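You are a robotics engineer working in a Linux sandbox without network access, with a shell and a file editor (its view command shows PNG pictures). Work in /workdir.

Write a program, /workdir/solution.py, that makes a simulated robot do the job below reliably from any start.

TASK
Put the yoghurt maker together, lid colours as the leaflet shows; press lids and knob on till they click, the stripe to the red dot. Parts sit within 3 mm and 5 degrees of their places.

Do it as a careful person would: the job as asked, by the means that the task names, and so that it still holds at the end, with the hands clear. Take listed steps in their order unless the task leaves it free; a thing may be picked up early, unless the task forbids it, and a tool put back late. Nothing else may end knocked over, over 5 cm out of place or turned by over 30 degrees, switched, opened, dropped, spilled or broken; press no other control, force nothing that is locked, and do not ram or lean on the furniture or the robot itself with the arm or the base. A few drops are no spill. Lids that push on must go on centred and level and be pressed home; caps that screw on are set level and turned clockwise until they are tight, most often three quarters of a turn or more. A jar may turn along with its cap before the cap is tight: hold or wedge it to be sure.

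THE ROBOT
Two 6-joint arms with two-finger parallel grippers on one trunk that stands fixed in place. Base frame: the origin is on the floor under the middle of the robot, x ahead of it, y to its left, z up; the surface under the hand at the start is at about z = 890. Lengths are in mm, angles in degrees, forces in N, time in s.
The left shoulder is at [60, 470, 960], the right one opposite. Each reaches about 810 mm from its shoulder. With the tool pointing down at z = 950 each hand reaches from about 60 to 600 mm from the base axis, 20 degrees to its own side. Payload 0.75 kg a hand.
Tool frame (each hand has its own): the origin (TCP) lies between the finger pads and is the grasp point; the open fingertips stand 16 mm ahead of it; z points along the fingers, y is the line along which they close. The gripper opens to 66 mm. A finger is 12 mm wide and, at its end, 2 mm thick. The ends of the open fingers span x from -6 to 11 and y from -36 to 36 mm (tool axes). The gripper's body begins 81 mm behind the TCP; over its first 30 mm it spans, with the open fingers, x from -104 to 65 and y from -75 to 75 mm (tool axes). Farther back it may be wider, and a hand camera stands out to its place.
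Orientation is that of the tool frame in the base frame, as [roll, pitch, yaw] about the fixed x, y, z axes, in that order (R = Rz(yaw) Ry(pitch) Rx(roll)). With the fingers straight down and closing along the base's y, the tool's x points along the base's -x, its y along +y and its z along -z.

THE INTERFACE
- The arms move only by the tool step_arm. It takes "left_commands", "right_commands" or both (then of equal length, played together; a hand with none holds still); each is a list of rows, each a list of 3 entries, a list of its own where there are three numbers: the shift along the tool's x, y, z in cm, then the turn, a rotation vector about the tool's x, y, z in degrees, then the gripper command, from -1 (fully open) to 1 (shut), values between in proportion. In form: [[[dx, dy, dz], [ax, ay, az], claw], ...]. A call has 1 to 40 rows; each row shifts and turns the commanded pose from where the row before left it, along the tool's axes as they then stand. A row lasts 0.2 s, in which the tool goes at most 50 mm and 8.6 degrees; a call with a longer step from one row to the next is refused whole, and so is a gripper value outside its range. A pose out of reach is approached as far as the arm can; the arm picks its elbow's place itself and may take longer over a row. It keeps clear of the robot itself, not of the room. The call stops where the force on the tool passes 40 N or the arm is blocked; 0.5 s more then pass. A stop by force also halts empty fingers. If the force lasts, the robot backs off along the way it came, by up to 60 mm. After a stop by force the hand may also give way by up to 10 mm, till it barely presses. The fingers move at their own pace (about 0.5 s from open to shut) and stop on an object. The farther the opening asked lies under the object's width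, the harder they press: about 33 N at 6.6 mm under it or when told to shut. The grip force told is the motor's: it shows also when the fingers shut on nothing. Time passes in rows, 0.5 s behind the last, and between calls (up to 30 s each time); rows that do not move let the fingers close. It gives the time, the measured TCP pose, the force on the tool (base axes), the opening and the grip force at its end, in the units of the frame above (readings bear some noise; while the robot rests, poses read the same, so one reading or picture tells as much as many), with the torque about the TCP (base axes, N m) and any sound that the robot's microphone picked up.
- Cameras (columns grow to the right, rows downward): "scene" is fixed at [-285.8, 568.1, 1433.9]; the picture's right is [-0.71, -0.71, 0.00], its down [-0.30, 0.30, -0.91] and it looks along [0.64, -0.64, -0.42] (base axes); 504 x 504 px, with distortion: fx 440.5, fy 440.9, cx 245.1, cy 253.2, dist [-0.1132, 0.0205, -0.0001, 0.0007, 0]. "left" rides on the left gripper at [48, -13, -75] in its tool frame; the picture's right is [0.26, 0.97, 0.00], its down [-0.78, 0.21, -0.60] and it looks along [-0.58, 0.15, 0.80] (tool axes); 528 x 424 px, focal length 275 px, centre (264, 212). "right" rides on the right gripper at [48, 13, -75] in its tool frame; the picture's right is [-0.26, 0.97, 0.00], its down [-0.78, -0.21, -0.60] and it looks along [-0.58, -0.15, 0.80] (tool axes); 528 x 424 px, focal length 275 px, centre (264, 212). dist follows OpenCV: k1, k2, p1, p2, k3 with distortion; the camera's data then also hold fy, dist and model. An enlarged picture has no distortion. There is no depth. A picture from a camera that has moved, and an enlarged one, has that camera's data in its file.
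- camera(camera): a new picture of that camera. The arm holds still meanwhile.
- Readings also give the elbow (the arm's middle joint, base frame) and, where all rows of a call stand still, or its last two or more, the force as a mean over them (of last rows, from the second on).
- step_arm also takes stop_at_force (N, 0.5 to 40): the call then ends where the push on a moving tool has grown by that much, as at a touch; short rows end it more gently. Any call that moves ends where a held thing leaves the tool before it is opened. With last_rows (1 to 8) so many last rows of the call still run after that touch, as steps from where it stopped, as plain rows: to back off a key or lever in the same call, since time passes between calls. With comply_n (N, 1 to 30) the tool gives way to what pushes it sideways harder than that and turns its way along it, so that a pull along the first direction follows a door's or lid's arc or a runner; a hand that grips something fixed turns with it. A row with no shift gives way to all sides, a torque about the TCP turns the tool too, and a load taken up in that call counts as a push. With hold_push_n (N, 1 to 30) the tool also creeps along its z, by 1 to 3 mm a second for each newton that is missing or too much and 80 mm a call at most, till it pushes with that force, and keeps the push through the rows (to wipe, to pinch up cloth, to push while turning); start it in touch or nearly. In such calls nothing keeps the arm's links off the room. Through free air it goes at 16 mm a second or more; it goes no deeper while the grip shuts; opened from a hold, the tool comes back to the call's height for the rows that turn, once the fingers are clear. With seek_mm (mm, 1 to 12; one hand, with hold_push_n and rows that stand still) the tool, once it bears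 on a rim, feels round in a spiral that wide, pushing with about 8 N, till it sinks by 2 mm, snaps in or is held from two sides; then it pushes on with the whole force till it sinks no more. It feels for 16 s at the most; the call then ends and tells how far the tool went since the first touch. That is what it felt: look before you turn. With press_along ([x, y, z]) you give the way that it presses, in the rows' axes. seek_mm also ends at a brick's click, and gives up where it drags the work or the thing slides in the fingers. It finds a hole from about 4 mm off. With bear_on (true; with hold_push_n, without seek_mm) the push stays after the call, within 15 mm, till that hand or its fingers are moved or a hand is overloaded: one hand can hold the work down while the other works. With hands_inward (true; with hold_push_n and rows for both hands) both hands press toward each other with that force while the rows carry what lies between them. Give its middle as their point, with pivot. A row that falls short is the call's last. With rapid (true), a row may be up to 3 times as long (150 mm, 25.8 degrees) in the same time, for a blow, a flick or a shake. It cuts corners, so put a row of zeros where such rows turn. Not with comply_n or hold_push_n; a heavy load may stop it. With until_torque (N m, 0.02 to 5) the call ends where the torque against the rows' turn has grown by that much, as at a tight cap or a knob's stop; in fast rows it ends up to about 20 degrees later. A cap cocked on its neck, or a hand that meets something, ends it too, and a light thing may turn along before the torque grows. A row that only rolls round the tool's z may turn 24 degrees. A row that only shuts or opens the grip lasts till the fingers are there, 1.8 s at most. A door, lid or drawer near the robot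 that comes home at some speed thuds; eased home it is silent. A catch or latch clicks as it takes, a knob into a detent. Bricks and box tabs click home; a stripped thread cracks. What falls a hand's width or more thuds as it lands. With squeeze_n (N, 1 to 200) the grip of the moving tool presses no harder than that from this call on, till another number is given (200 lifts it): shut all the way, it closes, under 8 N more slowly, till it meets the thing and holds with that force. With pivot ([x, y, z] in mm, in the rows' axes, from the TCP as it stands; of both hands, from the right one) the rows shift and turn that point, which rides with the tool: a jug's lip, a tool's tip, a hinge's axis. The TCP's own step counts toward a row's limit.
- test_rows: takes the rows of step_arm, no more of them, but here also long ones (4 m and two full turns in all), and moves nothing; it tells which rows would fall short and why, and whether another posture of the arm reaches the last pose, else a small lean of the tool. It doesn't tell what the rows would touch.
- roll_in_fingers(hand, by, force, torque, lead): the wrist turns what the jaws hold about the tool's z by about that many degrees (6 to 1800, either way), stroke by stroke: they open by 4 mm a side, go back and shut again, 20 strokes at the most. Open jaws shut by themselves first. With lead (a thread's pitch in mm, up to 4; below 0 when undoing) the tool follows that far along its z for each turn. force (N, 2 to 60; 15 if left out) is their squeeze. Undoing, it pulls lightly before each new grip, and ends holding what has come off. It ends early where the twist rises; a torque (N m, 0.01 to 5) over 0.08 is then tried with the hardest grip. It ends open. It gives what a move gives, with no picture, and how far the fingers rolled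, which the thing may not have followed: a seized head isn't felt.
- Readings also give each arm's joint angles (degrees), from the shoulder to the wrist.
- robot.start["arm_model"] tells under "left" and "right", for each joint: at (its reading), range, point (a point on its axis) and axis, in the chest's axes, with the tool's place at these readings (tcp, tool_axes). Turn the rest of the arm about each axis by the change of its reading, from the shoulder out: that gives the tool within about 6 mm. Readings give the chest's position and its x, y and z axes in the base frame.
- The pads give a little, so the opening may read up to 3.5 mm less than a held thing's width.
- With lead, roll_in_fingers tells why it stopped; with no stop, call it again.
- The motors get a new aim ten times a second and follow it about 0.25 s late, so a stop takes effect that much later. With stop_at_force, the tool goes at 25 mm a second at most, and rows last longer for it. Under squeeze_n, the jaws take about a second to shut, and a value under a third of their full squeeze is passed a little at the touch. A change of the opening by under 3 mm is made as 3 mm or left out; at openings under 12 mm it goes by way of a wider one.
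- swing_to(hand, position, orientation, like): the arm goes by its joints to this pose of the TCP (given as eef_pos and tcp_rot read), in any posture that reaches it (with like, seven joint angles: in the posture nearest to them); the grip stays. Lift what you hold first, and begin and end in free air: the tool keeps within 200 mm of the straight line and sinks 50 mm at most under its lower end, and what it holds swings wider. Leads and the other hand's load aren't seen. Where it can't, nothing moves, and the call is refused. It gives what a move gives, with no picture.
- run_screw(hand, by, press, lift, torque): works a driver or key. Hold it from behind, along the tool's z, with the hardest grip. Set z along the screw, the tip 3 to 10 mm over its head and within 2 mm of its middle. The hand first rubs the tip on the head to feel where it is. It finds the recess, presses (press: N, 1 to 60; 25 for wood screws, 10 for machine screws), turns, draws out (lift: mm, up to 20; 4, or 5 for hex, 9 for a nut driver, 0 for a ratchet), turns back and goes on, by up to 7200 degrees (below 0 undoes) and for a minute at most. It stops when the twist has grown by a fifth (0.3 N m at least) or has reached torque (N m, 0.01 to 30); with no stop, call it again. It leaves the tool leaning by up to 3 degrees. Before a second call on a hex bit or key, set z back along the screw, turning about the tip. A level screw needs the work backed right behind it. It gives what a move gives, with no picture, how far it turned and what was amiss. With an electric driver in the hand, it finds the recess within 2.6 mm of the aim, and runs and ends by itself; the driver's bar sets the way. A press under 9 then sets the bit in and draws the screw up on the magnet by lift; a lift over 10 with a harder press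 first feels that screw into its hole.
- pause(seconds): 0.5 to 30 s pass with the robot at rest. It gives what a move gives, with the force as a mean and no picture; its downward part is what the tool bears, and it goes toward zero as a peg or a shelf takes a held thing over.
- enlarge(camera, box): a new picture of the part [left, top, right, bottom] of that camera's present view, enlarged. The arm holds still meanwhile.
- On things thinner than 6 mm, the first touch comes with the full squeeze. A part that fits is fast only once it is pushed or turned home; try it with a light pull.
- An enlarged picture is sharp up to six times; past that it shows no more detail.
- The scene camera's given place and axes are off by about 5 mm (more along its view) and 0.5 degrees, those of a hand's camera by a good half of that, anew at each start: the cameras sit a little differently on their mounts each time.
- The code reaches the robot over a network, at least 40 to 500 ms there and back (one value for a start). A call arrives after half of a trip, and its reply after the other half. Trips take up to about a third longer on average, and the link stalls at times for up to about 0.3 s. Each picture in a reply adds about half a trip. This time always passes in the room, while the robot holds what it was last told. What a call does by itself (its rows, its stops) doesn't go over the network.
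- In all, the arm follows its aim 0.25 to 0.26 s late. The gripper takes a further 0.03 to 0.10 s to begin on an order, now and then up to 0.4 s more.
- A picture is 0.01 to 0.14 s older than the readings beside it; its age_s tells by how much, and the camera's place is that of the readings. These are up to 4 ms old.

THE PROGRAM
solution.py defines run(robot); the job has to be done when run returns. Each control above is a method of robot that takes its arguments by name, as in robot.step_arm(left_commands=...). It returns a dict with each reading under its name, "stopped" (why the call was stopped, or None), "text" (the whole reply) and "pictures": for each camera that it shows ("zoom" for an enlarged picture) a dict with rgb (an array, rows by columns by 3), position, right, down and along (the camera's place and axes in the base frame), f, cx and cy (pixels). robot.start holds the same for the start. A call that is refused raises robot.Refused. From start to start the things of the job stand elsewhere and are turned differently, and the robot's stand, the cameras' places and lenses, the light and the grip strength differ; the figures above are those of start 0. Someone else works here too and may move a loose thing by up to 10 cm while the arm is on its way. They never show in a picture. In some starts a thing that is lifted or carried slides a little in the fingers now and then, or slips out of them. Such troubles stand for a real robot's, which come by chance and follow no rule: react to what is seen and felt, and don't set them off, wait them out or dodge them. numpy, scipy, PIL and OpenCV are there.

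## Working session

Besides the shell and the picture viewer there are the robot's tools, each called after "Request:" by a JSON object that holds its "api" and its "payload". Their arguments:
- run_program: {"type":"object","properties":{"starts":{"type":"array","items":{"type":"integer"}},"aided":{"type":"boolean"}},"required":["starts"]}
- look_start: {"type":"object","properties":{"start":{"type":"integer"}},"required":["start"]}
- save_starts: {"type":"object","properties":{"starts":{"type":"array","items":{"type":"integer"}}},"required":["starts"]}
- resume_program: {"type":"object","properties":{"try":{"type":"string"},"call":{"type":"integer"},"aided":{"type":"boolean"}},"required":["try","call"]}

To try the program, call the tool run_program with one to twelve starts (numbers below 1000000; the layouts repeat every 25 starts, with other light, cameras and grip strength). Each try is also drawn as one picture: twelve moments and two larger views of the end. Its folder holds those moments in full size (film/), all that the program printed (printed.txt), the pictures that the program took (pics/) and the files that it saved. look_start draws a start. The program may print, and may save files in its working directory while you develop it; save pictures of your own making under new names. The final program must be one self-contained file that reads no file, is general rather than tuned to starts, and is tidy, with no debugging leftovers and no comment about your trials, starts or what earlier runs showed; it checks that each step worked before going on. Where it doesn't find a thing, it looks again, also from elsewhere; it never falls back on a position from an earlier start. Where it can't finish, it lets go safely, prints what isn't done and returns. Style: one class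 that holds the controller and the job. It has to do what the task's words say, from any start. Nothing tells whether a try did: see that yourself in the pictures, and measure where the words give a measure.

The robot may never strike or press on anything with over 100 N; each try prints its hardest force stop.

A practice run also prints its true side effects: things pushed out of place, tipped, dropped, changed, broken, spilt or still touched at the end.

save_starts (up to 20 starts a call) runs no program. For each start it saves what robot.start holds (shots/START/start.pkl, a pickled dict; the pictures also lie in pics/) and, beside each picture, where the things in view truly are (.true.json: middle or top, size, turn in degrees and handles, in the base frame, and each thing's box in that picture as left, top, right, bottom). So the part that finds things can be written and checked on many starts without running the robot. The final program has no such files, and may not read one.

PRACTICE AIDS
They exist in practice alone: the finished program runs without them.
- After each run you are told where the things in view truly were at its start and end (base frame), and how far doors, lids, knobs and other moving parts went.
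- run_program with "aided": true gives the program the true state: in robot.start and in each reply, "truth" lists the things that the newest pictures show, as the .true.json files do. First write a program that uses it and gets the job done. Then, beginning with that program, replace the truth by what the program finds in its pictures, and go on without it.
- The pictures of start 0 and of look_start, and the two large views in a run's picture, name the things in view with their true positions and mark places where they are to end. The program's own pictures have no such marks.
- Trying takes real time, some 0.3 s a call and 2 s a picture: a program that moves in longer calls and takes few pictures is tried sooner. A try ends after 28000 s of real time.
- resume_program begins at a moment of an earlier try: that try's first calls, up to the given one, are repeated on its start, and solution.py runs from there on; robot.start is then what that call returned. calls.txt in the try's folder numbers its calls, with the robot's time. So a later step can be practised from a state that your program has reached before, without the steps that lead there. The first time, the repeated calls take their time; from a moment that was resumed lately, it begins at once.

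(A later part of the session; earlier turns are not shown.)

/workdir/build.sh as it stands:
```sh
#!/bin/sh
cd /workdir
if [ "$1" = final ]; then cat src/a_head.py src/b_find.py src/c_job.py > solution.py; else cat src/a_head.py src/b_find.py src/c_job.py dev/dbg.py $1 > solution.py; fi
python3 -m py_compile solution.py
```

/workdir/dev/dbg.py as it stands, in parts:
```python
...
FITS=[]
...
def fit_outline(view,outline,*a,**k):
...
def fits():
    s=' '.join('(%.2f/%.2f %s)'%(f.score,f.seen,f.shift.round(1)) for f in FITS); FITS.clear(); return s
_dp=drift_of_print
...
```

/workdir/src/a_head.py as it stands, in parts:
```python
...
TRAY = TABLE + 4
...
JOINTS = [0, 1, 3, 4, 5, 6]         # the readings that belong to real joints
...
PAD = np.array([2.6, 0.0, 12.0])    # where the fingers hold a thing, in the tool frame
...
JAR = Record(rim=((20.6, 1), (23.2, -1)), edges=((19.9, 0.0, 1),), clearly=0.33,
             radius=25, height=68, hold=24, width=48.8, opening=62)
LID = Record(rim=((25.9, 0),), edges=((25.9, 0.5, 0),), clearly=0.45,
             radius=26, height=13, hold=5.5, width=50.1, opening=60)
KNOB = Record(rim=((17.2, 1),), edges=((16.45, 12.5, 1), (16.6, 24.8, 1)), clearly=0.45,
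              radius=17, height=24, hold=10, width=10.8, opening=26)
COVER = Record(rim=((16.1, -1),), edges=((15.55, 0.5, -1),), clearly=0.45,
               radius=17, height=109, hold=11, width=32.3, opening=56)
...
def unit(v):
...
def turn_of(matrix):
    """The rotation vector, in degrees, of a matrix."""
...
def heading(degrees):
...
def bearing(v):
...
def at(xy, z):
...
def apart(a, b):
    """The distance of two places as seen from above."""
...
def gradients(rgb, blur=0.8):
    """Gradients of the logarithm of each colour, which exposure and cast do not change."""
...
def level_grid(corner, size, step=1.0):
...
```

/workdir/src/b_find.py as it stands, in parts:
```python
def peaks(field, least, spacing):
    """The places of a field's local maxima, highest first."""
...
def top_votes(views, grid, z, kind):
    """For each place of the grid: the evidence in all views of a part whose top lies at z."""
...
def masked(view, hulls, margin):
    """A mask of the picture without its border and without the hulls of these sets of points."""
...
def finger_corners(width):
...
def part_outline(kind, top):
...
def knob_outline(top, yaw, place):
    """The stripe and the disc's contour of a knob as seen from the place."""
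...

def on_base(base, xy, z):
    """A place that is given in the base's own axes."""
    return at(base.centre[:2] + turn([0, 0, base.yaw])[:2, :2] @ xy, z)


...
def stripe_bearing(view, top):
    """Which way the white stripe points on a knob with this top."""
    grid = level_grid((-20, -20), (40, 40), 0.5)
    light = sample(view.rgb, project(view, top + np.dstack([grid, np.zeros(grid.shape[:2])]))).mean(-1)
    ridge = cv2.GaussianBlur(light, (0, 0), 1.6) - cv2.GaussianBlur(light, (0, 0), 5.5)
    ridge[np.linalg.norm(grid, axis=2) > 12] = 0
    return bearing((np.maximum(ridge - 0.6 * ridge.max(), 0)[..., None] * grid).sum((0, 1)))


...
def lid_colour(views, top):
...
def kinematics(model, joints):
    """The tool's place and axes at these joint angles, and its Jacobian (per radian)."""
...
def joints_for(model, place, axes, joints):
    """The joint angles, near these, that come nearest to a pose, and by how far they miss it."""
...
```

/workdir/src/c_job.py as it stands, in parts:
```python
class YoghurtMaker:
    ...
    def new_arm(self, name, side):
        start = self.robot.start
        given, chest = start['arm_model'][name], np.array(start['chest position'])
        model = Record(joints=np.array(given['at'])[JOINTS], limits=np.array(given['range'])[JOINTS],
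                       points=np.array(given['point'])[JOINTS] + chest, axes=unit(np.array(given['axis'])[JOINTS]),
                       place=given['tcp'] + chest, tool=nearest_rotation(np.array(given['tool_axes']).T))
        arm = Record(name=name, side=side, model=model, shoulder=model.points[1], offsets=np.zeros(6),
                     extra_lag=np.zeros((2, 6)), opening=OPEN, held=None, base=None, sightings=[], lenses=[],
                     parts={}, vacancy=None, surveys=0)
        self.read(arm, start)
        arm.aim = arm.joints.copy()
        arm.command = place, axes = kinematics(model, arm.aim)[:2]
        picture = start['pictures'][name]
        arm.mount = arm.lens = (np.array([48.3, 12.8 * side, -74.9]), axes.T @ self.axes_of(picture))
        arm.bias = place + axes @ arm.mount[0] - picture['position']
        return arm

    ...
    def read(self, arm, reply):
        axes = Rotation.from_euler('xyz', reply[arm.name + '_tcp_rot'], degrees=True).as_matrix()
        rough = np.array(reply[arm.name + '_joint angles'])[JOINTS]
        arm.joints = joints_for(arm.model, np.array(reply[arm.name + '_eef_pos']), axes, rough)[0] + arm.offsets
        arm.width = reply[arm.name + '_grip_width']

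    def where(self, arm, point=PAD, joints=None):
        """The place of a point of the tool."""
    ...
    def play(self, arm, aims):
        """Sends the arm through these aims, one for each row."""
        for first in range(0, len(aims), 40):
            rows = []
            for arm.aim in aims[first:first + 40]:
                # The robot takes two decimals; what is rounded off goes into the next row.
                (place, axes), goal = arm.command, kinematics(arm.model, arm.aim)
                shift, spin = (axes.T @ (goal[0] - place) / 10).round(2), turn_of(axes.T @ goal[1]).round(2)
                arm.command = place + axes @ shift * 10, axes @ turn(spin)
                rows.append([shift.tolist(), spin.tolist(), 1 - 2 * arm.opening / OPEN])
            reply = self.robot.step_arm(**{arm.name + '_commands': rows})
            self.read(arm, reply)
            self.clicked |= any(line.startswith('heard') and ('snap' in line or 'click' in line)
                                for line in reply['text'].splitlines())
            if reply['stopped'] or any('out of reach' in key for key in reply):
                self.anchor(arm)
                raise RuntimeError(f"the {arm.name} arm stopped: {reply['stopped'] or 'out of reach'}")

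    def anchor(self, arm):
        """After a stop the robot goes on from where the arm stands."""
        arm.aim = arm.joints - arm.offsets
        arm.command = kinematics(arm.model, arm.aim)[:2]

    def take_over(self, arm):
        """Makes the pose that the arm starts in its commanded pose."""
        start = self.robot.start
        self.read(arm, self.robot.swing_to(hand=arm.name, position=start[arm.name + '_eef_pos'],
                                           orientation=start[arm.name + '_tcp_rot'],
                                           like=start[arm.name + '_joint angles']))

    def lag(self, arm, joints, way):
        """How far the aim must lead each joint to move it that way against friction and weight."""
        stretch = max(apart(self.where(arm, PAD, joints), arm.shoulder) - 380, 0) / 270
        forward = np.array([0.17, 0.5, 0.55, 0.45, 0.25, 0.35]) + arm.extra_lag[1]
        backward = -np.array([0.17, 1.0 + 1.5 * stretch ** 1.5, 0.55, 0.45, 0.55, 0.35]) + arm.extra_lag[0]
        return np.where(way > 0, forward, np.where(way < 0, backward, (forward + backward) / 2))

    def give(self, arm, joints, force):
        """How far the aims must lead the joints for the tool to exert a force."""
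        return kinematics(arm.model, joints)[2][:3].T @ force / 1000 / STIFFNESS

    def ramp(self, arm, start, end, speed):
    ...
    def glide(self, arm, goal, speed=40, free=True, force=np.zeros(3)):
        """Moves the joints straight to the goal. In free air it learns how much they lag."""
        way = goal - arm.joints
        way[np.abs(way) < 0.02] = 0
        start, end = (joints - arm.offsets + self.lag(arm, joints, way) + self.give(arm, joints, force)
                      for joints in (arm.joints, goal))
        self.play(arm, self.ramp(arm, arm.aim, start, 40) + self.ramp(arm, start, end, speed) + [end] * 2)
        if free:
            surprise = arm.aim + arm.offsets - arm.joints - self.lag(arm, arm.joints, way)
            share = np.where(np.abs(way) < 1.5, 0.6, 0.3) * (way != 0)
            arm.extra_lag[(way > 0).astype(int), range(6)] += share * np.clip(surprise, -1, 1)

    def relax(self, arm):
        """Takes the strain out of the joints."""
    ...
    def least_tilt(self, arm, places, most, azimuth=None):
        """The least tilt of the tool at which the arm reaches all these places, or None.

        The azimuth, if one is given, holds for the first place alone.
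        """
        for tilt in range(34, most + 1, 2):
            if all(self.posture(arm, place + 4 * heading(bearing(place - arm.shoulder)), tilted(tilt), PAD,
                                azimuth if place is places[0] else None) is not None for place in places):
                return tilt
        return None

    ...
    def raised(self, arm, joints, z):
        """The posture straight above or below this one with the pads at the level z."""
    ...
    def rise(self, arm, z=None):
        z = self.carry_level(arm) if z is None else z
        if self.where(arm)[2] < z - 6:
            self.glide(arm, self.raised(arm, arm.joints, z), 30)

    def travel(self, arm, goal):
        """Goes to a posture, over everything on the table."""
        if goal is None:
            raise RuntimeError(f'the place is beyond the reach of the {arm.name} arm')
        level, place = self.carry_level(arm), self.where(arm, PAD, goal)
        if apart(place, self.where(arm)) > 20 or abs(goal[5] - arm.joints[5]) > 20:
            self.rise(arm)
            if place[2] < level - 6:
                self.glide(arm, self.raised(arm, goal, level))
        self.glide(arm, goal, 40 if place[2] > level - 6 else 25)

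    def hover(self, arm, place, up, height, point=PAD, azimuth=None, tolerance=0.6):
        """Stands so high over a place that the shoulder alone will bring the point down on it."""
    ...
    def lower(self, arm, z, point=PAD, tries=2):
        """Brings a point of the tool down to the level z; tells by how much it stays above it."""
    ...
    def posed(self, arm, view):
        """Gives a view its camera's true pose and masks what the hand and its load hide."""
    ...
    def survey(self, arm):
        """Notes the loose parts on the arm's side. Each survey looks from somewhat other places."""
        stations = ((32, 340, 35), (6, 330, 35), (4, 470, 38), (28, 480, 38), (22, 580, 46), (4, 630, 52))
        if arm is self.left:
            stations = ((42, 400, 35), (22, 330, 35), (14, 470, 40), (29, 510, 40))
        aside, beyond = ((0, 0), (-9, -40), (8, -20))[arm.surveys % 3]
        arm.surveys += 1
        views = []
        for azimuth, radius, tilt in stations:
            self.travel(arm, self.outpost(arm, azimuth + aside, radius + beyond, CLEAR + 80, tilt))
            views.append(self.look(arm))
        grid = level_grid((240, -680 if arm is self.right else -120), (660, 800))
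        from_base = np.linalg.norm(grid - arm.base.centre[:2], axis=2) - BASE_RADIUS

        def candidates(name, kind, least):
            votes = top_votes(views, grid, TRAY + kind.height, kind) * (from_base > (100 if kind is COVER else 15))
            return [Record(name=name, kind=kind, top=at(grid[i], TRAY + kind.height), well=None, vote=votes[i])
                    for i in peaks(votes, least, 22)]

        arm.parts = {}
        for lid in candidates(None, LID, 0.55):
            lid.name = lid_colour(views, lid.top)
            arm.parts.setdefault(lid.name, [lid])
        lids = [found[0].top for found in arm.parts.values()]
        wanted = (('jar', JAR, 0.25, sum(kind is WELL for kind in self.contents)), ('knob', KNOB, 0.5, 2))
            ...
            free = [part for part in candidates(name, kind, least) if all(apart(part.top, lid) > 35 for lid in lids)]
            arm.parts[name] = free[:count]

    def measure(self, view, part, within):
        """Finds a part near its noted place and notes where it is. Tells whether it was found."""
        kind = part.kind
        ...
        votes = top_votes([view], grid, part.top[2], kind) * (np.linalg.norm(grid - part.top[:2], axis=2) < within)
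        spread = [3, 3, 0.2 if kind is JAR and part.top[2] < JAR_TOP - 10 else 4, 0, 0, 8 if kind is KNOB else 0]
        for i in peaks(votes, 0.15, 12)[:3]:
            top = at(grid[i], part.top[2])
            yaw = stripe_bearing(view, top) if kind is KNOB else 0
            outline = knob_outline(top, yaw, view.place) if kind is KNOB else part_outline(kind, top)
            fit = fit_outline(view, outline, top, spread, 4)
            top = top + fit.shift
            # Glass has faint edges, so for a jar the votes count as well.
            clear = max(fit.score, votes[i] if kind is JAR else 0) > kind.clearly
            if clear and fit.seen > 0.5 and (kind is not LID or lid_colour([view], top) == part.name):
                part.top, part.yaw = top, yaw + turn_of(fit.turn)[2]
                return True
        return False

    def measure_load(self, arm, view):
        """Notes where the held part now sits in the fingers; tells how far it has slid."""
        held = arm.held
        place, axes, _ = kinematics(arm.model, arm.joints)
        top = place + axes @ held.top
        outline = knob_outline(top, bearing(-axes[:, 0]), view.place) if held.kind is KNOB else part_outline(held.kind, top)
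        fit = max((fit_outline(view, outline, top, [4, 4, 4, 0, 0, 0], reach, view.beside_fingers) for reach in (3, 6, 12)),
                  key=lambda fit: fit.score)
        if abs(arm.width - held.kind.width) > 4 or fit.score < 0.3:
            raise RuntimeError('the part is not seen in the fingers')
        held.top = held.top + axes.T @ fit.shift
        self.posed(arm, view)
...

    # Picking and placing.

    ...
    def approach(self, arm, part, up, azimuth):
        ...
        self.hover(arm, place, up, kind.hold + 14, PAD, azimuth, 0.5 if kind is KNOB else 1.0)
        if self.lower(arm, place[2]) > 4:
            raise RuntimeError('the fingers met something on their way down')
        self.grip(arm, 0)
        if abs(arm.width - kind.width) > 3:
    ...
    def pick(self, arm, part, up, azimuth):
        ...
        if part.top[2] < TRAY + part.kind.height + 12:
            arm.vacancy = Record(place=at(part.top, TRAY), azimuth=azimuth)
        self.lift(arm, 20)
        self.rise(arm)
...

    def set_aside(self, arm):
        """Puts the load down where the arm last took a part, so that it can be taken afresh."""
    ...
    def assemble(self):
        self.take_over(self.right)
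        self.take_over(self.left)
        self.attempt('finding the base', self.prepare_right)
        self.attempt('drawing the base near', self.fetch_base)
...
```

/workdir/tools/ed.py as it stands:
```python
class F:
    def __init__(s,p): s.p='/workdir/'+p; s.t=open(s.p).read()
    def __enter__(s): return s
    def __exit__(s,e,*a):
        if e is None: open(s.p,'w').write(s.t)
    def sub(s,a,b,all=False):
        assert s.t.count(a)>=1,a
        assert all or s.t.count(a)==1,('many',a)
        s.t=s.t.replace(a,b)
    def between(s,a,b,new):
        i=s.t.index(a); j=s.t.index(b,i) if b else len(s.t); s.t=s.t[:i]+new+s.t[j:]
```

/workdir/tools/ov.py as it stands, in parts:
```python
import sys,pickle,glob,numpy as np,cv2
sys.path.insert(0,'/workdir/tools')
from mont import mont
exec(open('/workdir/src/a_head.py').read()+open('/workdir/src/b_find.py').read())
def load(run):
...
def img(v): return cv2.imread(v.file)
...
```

View /workdir/view/a.png

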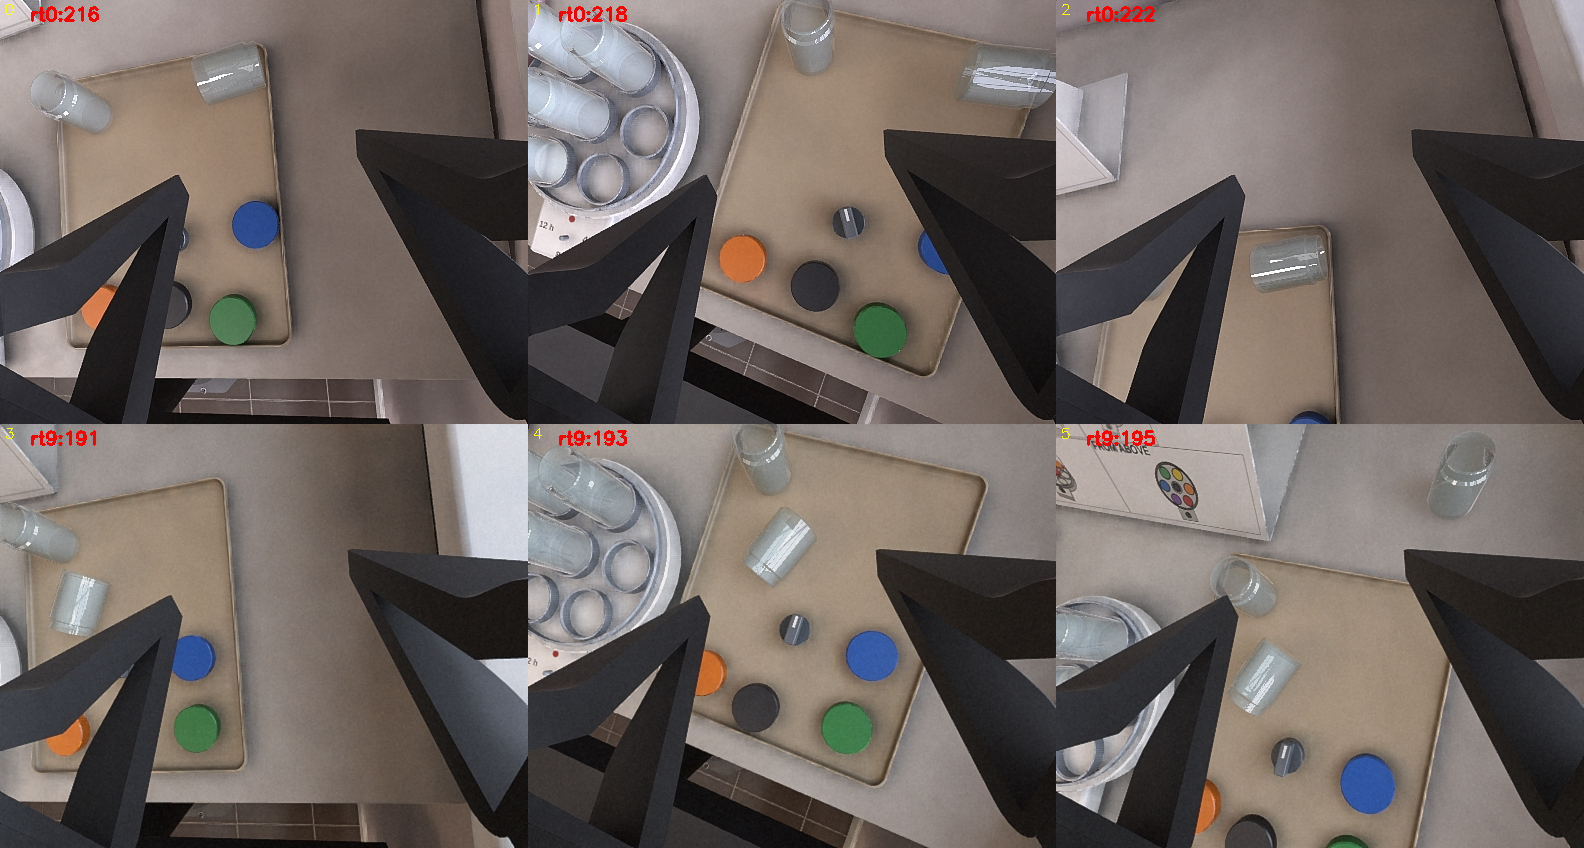

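```bash
cd /workdir && cat > /tmp/e4.py <<'EOF'
import sys; sys.path.insert(0,'/workdir/tools')
from ed import F
with F('src/b_find.py') as f:
    f.sub("""    ridge = cv2.GaussianBlur(light, (0, 0), 1.6) - cv2.GaussianBlur(light, (0, 0), 5.5)
""","""    ridge = cv2.GaussianBlur(cv2.morphologyEx(light, cv2.MORPH_TOPHAT, np.ones((9, 9))), (0, 0), 1.6)
""")
    f.sub("def on_base(",'''def fit_part(view, kind, top, yaw, depths, reaches, mask=None):
    """Fits of a part's outline, begun at several depths along the line of sight; the clearest first."""
    fits = []
    for depth, reach in itertools.product(depths, reaches):
        start = top + depth * unit(top - view.place)
        outline = knob_outline(start, yaw, view.place) if kind is KNOB else part_outline(kind, start)
        fit = fit_outline(view, outline, start, [3, 3, 3, 0, 0, 8 * (kind is KNOB)], reach, mask)
        fit.top, fit.yaw = start + fit.shift, yaw + turn_of(fit.turn)[2]
        fits.append(fit)
    return sorted(fits, key=lambda fit: -fit.score)


def on_base(''')
with F('src/c_job.py') as f:
    f.sub("parts={}, vacancy=None, surveys=0)","parts={}, vacated=[], middle=None, surveys=0, in_hand=False)")
    f.sub("""        rough = np.array(reply[arm.name + '_joint angles'])[JOINTS]
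        arm.joints = joints_for(arm.model, np.array(reply[arm.name + '_eef_pos']), axes, rough)[0] + arm.offsets
        arm.width = reply[arm.name + '_grip_width']
""","""        arm.angles, arm.width = reply[arm.name + '_joint angles'], reply[arm.name + '_grip_width']
        place = np.array(reply[arm.name + '_eef_pos'])
        arm.joints = joints_for(arm.model, place, axes, np.array(arm.angles)[JOINTS])[0] + arm.offsets
""")
    f.between("    def anchor(self, arm):","    def give(",'''    def anchor(self, arm):
        """The robot goes on from about where the arm stands, at the start and after a stop."""
        arm.aim = arm.joints - arm.offsets
        arm.command = kinematics(arm.model, arm.aim)[:2]
        arm.command_known = False

    def take_over(self, arm):
        """In free air: gives the robot the commanded pose outright, so that it is known exactly."""
        place, axes = arm.command
        with suppress(self.robot.Refused):
            reply = self.robot.swing_to(hand=arm.name, position=place.tolist(), like=arm.angles,
                                        orientation=Rotation.from_matrix(axes).as_euler('xyz', degrees=True).tolist())
            self.read(arm, reply)
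            arm.command_known = not reply['stopped']

    def lag(self, arm, joints, way):
        """How far the aim must lead each joint to move it that way against friction and weight."""
        stretch = (apart(self.where(arm, PAD, joints), arm.shoulder) - 330) / 360
        forward = np.array([0.13, 0.1 - 0.55 * stretch, 0.0, 0.17, 0.13, 0.17]) + arm.extra_lag[1]
        backward = -np.array([0.12, 1.25 + 1.85 * stretch, 0.84, 0.05, 0.3, 0.1]) + arm.extra_lag[0]
        return np.where(way > 0, forward, np.where(way < 0, backward, (forward + backward) / 2))

''')
    f.sub("""        arm.aim = arm.joints.copy()
        arm.command = place, axes = kinematics(model, arm.aim)[:2]
""","""        self.anchor(arm)
        place, axes = arm.command
""")
    f.sub(", surveys=0, in_hand=False)",", surveys=0)")
    f.sub("""        if free:
            surprise = arm.aim + arm.offsets - arm.joints - self.lag(arm, arm.joints, way)
            share = np.where(np.abs(way) < 1.5, 0.6, 0.3) * (way != 0)
            arm.extra_lag[(way > 0).astype(int), range(6)] += share * np.clip(surprise, -1, 1)
""","""        if free and arm.command_known:
            surprise = np.clip(arm.aim + arm.offsets - arm.joints - self.lag(arm, arm.joints, way), -0.6, 0.6)
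            arm.extra_lag[(way > 0).astype(int), range(6)] += [0.15, 0.3, 0.2, 0.08, 0.08, 0.08] * surprise * (way != 0)
""")
    f.sub("""            self.glide(arm, self.raised(arm, arm.joints, z), 30)
""","""            self.glide(arm, self.raised(arm, arm.joints, z), 30)
        if not arm.command_known:
            self.take_over(arm)
""")
    f.sub("""        self.take_over(self.right)
        self.take_over(self.left)
""","")
    f.sub("place + 4 * heading(","place + 10 * heading(")
    f.between("        spread = [3, 3, 0.2 if kind is JAR","    # Picking and placing.",'''        for i in peaks(votes, 0.15, 12)[:3]:
            top = at(grid[i], part.top[2])
            fit = fit_part(view, kind, top, stripe_bearing(view, top) if kind is KNOB else 0, (-4, 0, 4, 8), [3])[0]
            # Glass has faint edges, so for a jar the votes count as well.
            clear = max(fit.score, votes[i] if kind is JAR else 0) > kind.clearly
            if clear and fit.seen > 0.5 and (kind is not LID or lid_colour([view], fit.top) == part.name):
                part.top, part.yaw = fit.top, fit.yaw
                return True
        return False

    def measure_load(self, arm, view):
        """Notes where the held part now sits in the fingers; tells how far it has slid sideways."""
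        held = arm.held
        place, axes, _ = kinematics(arm.model, arm.joints)
        top = place + axes @ held.top
        fits = fit_part(view, held.kind, top, bearing(-axes[:, 0]), (-5, 0, 5, 10, 15), (3, 10), view.beside_fingers)
        fits = [fit for fit in fits if fit.score > 0.3 and abs((fit.top - place) @ axes[:, 1]) < 2.5]
        if abs(arm.width - held.kind.width) > 4 or not fits:
            raise RuntimeError('the part is not seen in the fingers')
        held.top = axes.T @ (fits[0].top - place)
        self.posed(arm, view)
        return apart(fits[0].top, top)

''')
    f.sub("""        if self.lower(arm, place[2]) > 4:
            raise RuntimeError('the fingers met something on their way down')
""","""        # A fingertip that comes to rest on the tray's rim is still low enough beside a lid.
        above = self.lower(arm, place[2])
        if above > (6 if kind is LID else 4):
            raise RuntimeError('the fingers met something on their way down')
        if above > 2:
            self.relax(arm)
""")
    f.sub("""            arm.vacancy = Record(place=at(part.top, TRAY), azimuth=azimuth)
""","""            arm.vacated.append(Record(kind=part.kind, place=at(part.top, TRAY), azimuth=azimuth))
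""")
    f.between("    def set_aside(self, arm):","        self.rise(arm)\n        self.hover(arm, vacancy",'''    def vacancy(self, arm, kind):
        """Of the free places where such parts stood, the one nearest to the middle of the tray."""
        taken = [part.top for parts in arm.parts.values() for part in parts]
        fitting = [spot for spot in arm.vacated if (spot.kind is COVER) == (kind is COVER)]
        return min(fitting, key=lambda spot: (any(apart(spot.place, top) < 55 for top in taken),
                                              spot.kind is KNOB and kind is not KNOB, apart(spot.place, arm.middle)))

    def set_aside(self, arm):
        """Puts the load down on the tray, so that it can be taken afresh."""
        held, vacancy = arm.held, self.vacancy(arm, arm.held.kind)
''')
    f.sub("""            arm.parts[name] = free[:count]
""","""            arm.parts[name] = free[:count]
        if arm.middle is None and any(arm.parts.values()):
            arm.middle = np.mean([part.top for parts in arm.parts.values() for part in parts], 0)
""")
    f.sub("grid = level_grid((240, -680 if arm is self.right else -120), (660, 800))","grid = level_grid((295, -680 if arm is self.right else -120), (620, 800))")
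with F('dev/dbg.py') as f:
    f.sub("s=' '.join('(%.2f/%.2f %s)'%(f.score,f.seen,f.shift.round(1)) for f in FITS)","s=' '.join('%.2f'%f.score for f in FITS)")
EOF
python3 /tmp/e4.py && ./build.sh && grep -h "survey right" runs/02[67]*/log.txt | grep -o "'jar': \[[^]]*\]" | grep -o "([0-9]*, -[0-9]*, [0-9.]*)" | tr -d '(),' | awk '{k=($1<300)?"false":(($1>720)?"far":"tray"); print k,$3}' | sort -k1,1 -k2,2n | awk '{if(n[$1]++<4||$1=="false") a[$1]=a[$1]" "$2} END{for(k in a) print k,n[k],a[k]}'
cat > tools/t14.py <<'EOF'
# replay measure / load views with the new fits
import sys,re; sys.path.insert(0,'/workdir/tools')
from ov import *
np.set_printoptions(linewidth=250,suppress=True,precision=1)
KIND={'yoghurt jar':JAR,'lid':LID,'knob':KNOB,'cover':COVER}
def prep(v,arm):
    v.rgb=img(v)[...,::-1].copy(); v.gradients=gradients(v.rgb); pl,ax,_=kinematics(arm.model,v.readings+arm.offsets)
    v.clear=masked(v,[c@ax.T+pl for c in finger_corners(v.width)],4); v.pl,v.ax=pl,ax; return v
want=sys.argv[1]
for run in sys.argv[2:]:
    D=load(run); V={v.call:v for v in D['views']}; out=[]
    for line in open(run+'/log.txt'):
        m=re.match(r'\[(\d+) \d+\]  measure (.*) (True|False) \[([^\]]*)\] d \[([^\]]*)\]',line)
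        if m and m[2]==want:
            v=V[int(m[1])]; arm=D['arms'][v.side=='left']; prep(v,arm); top=np.array(m[4].split(),float); k=KIND[m[2]]
            if k is JAR and top[2]>975: continue
            g=level_grid(top[:2]-47,(94,94)); vo=top_votes([v],g,top[2],k)*(np.linalg.norm(g-top[:2],axis=2)<12); P=peaks(vo,0.15,12)
            if not P: continue
            t=at(g[P[0]],top[2]); y=stripe_bearing(v,t) if k is KNOB else 0
            f=fit_part(v,k,t,y,(-4,0,4,8),[3])[0]
            out.append('%.0f:%.2f'%(f.yaw,f.score) if k is KNOB else '%s%.1f:%.2f'%('T' if top[0]>720 else '',f.top[2]-962,f.score))
    print(run[-8:],' '.join(out))
EOF
python3 tools/t14.py knob runs/026_start[1-5] runs/027_start{6,8,10,11} | cut -c1-220; python3 tools/t14.py 'yoghurt jar' runs/026_start[25] runs/027_start{7,8,9,11,12}
```

```text
far 10  0.31 0.34 0.36 0.37
false 11  0.25 0.25 0.25 0.26 0.26 0.27 0.28 0.28 0.29 0.3 0.3
tray 102  0.35 0.4 0.41 0.41
6_start1 -1:0.79 1:0.78 1:0.75 5:0.84
6_start2 -63:0.76 -65:0.66 -65:0.68 6:0.81
6_start3 -1:0.74 -1:0.68 -1:0.69 -1:0.75 -2:0.69 -2:0.70 -3:0.75 -2:0.69 -3:0.70 -3:0.76 -4:0.69 -3:0.71 -4:0.76 -3:0.69 -3:0.71 -4:0.76 -4:0.71 -4:0.72 5:0.78
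6_start4 89:0.80 88:0.76 90:0.76 -3:0.86
6_start5 -0:0.81 -2:0.71 -1:0.73 -3:0.81
7_start6 -0:0.77 -0:0.70 1:0.74 7:0.83
7_start8 -158:0.74 -159:0.65 -159:0.74 -158:0.66 -158:0.76 -158:0.70 -159:0.69 -148:0.74 -123:0.44 -148:0.74 -147:0.65 -148:0.76 -147:0.65 -147:0.73 -147:0.64 -148:0.72 -148:0.66
_start10 -1:0.79 -1:0.71 -0:0.72 2:0.81
_start11 -2:0.76 -3:0.70 -3:0.72 2:0.80
6_start2 -0.6:0.68 -1.6:0.67 -2.0:0.67 -1.6:0.68 -0.7:0.68 -1.8:0.68 -1.4:0.66 -2.0:0.65 -0.5:0.67 -2.2:0.68 -1.0:0.67 -2.5:0.66 -1.7:0.67 -2.0:0.66
6_start5 0.2:0.66 -0.6:0.67 -0.5:0.76 -0.8:0.76 0.5:0.72 -0.7:0.72 -0.4:0.70 -0.4:0.68 0.6:0.74 -1.1:0.72 0.3:0.72 -0.8:0.72 T-4.3:0.73 T-3.7:0.73
7_start7 0.2:0.72 0.7:0.75 -1.3:0.71 -1.3:0.74 1.6:0.69 -0.3:0.69 1.3:0.70 -0.2:0.72 0.9:0.68 0.6:0.66 -0.1:0.69 -1.5:0.68 T-10.0:0.63 T-10.0:0.61
7_start8 0.2:0.65 -0.1:0.64 2.7:0.73 1.7:0.71 1.4:0.71 1.0:0.69 -0.5:0.59 0.0:0.64 1.2:0.64 0.4:0.64 1.3:0.63 -0.2:0.64 T-2.1:0.66 T-2.5:0.67
7_start9 -1.0:0.64 -1.7:0.63 -1.6:0.69 -1.8:0.70 1.8:0.63 1.8:0.62 -1.7:0.65 -1.8:0.67 1.2:0.63 -1.3:0.64 -4.8:0.22 0.5:0.27 1.1:0.65 -1.4:0.61 T-3.3:0.59 T-3.1:0.60 T-8.1:0.58 4.3:0.48 0.5:0.49
_start11 -0.5:0.65 -1.0:0.66 -0.2:0.63 -1.4:0.65 -1.2:0.67 -1.3:0.68 -0.2:0.66 -1.1:0.60 -0.2:0.62 -1.6:0.61 -0.0:0.62 -1.3:0.62 T-4.0:0.58 T-4.0:0.59 T-4.2:0.58
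_start12 0.5:0.77 0.2:0.77 0.0:0.73 0.1:0.73 0.5:0.78 -0.0:0.78 0.6:0.75 -0.2:0.75 -0.2:0.76 -0.5:0.78 -0.0:0.73 -0.7:0.73 0.4:0.72 -0.4:0.77 T-6.3:0.66 T-7.5:0.58
```

```bash
cd /workdir && ls && wc -l src/*.py dev/*.py && ./build.sh && ls runs | tail -20
```

```text
__pycache__
build.sh
dev
pics
runs
shots
solution.py
src
src_020
start0
tools
view
  242 src/a_head.py
  267 src/b_find.py
  802 src/c_job.py
   95 dev/dbg.py
   14 dev/e1.py
   10 dev/e2.py
   26 dev/e3.py
   29 dev/e4.py
   29 dev/e5.py
   19 dev/e6.py
   47 dev/e7.py
   35 dev/e8.py
  104 dev/kin.py
   29 dev/x.py
   14 dev/x_hy.py
   12 dev/x_kc.py
   33 dev/x_kt.py
 1807 total
020_start3
021_start1
022_start1
023_start1
024_start1
025_start1
026_start0
026_start1
026_start2
026_start3
026_start4
026_start5
027_start0
027_start10
027_start11
027_start12
027_start6
027_start7
027_start8
027_start9
```

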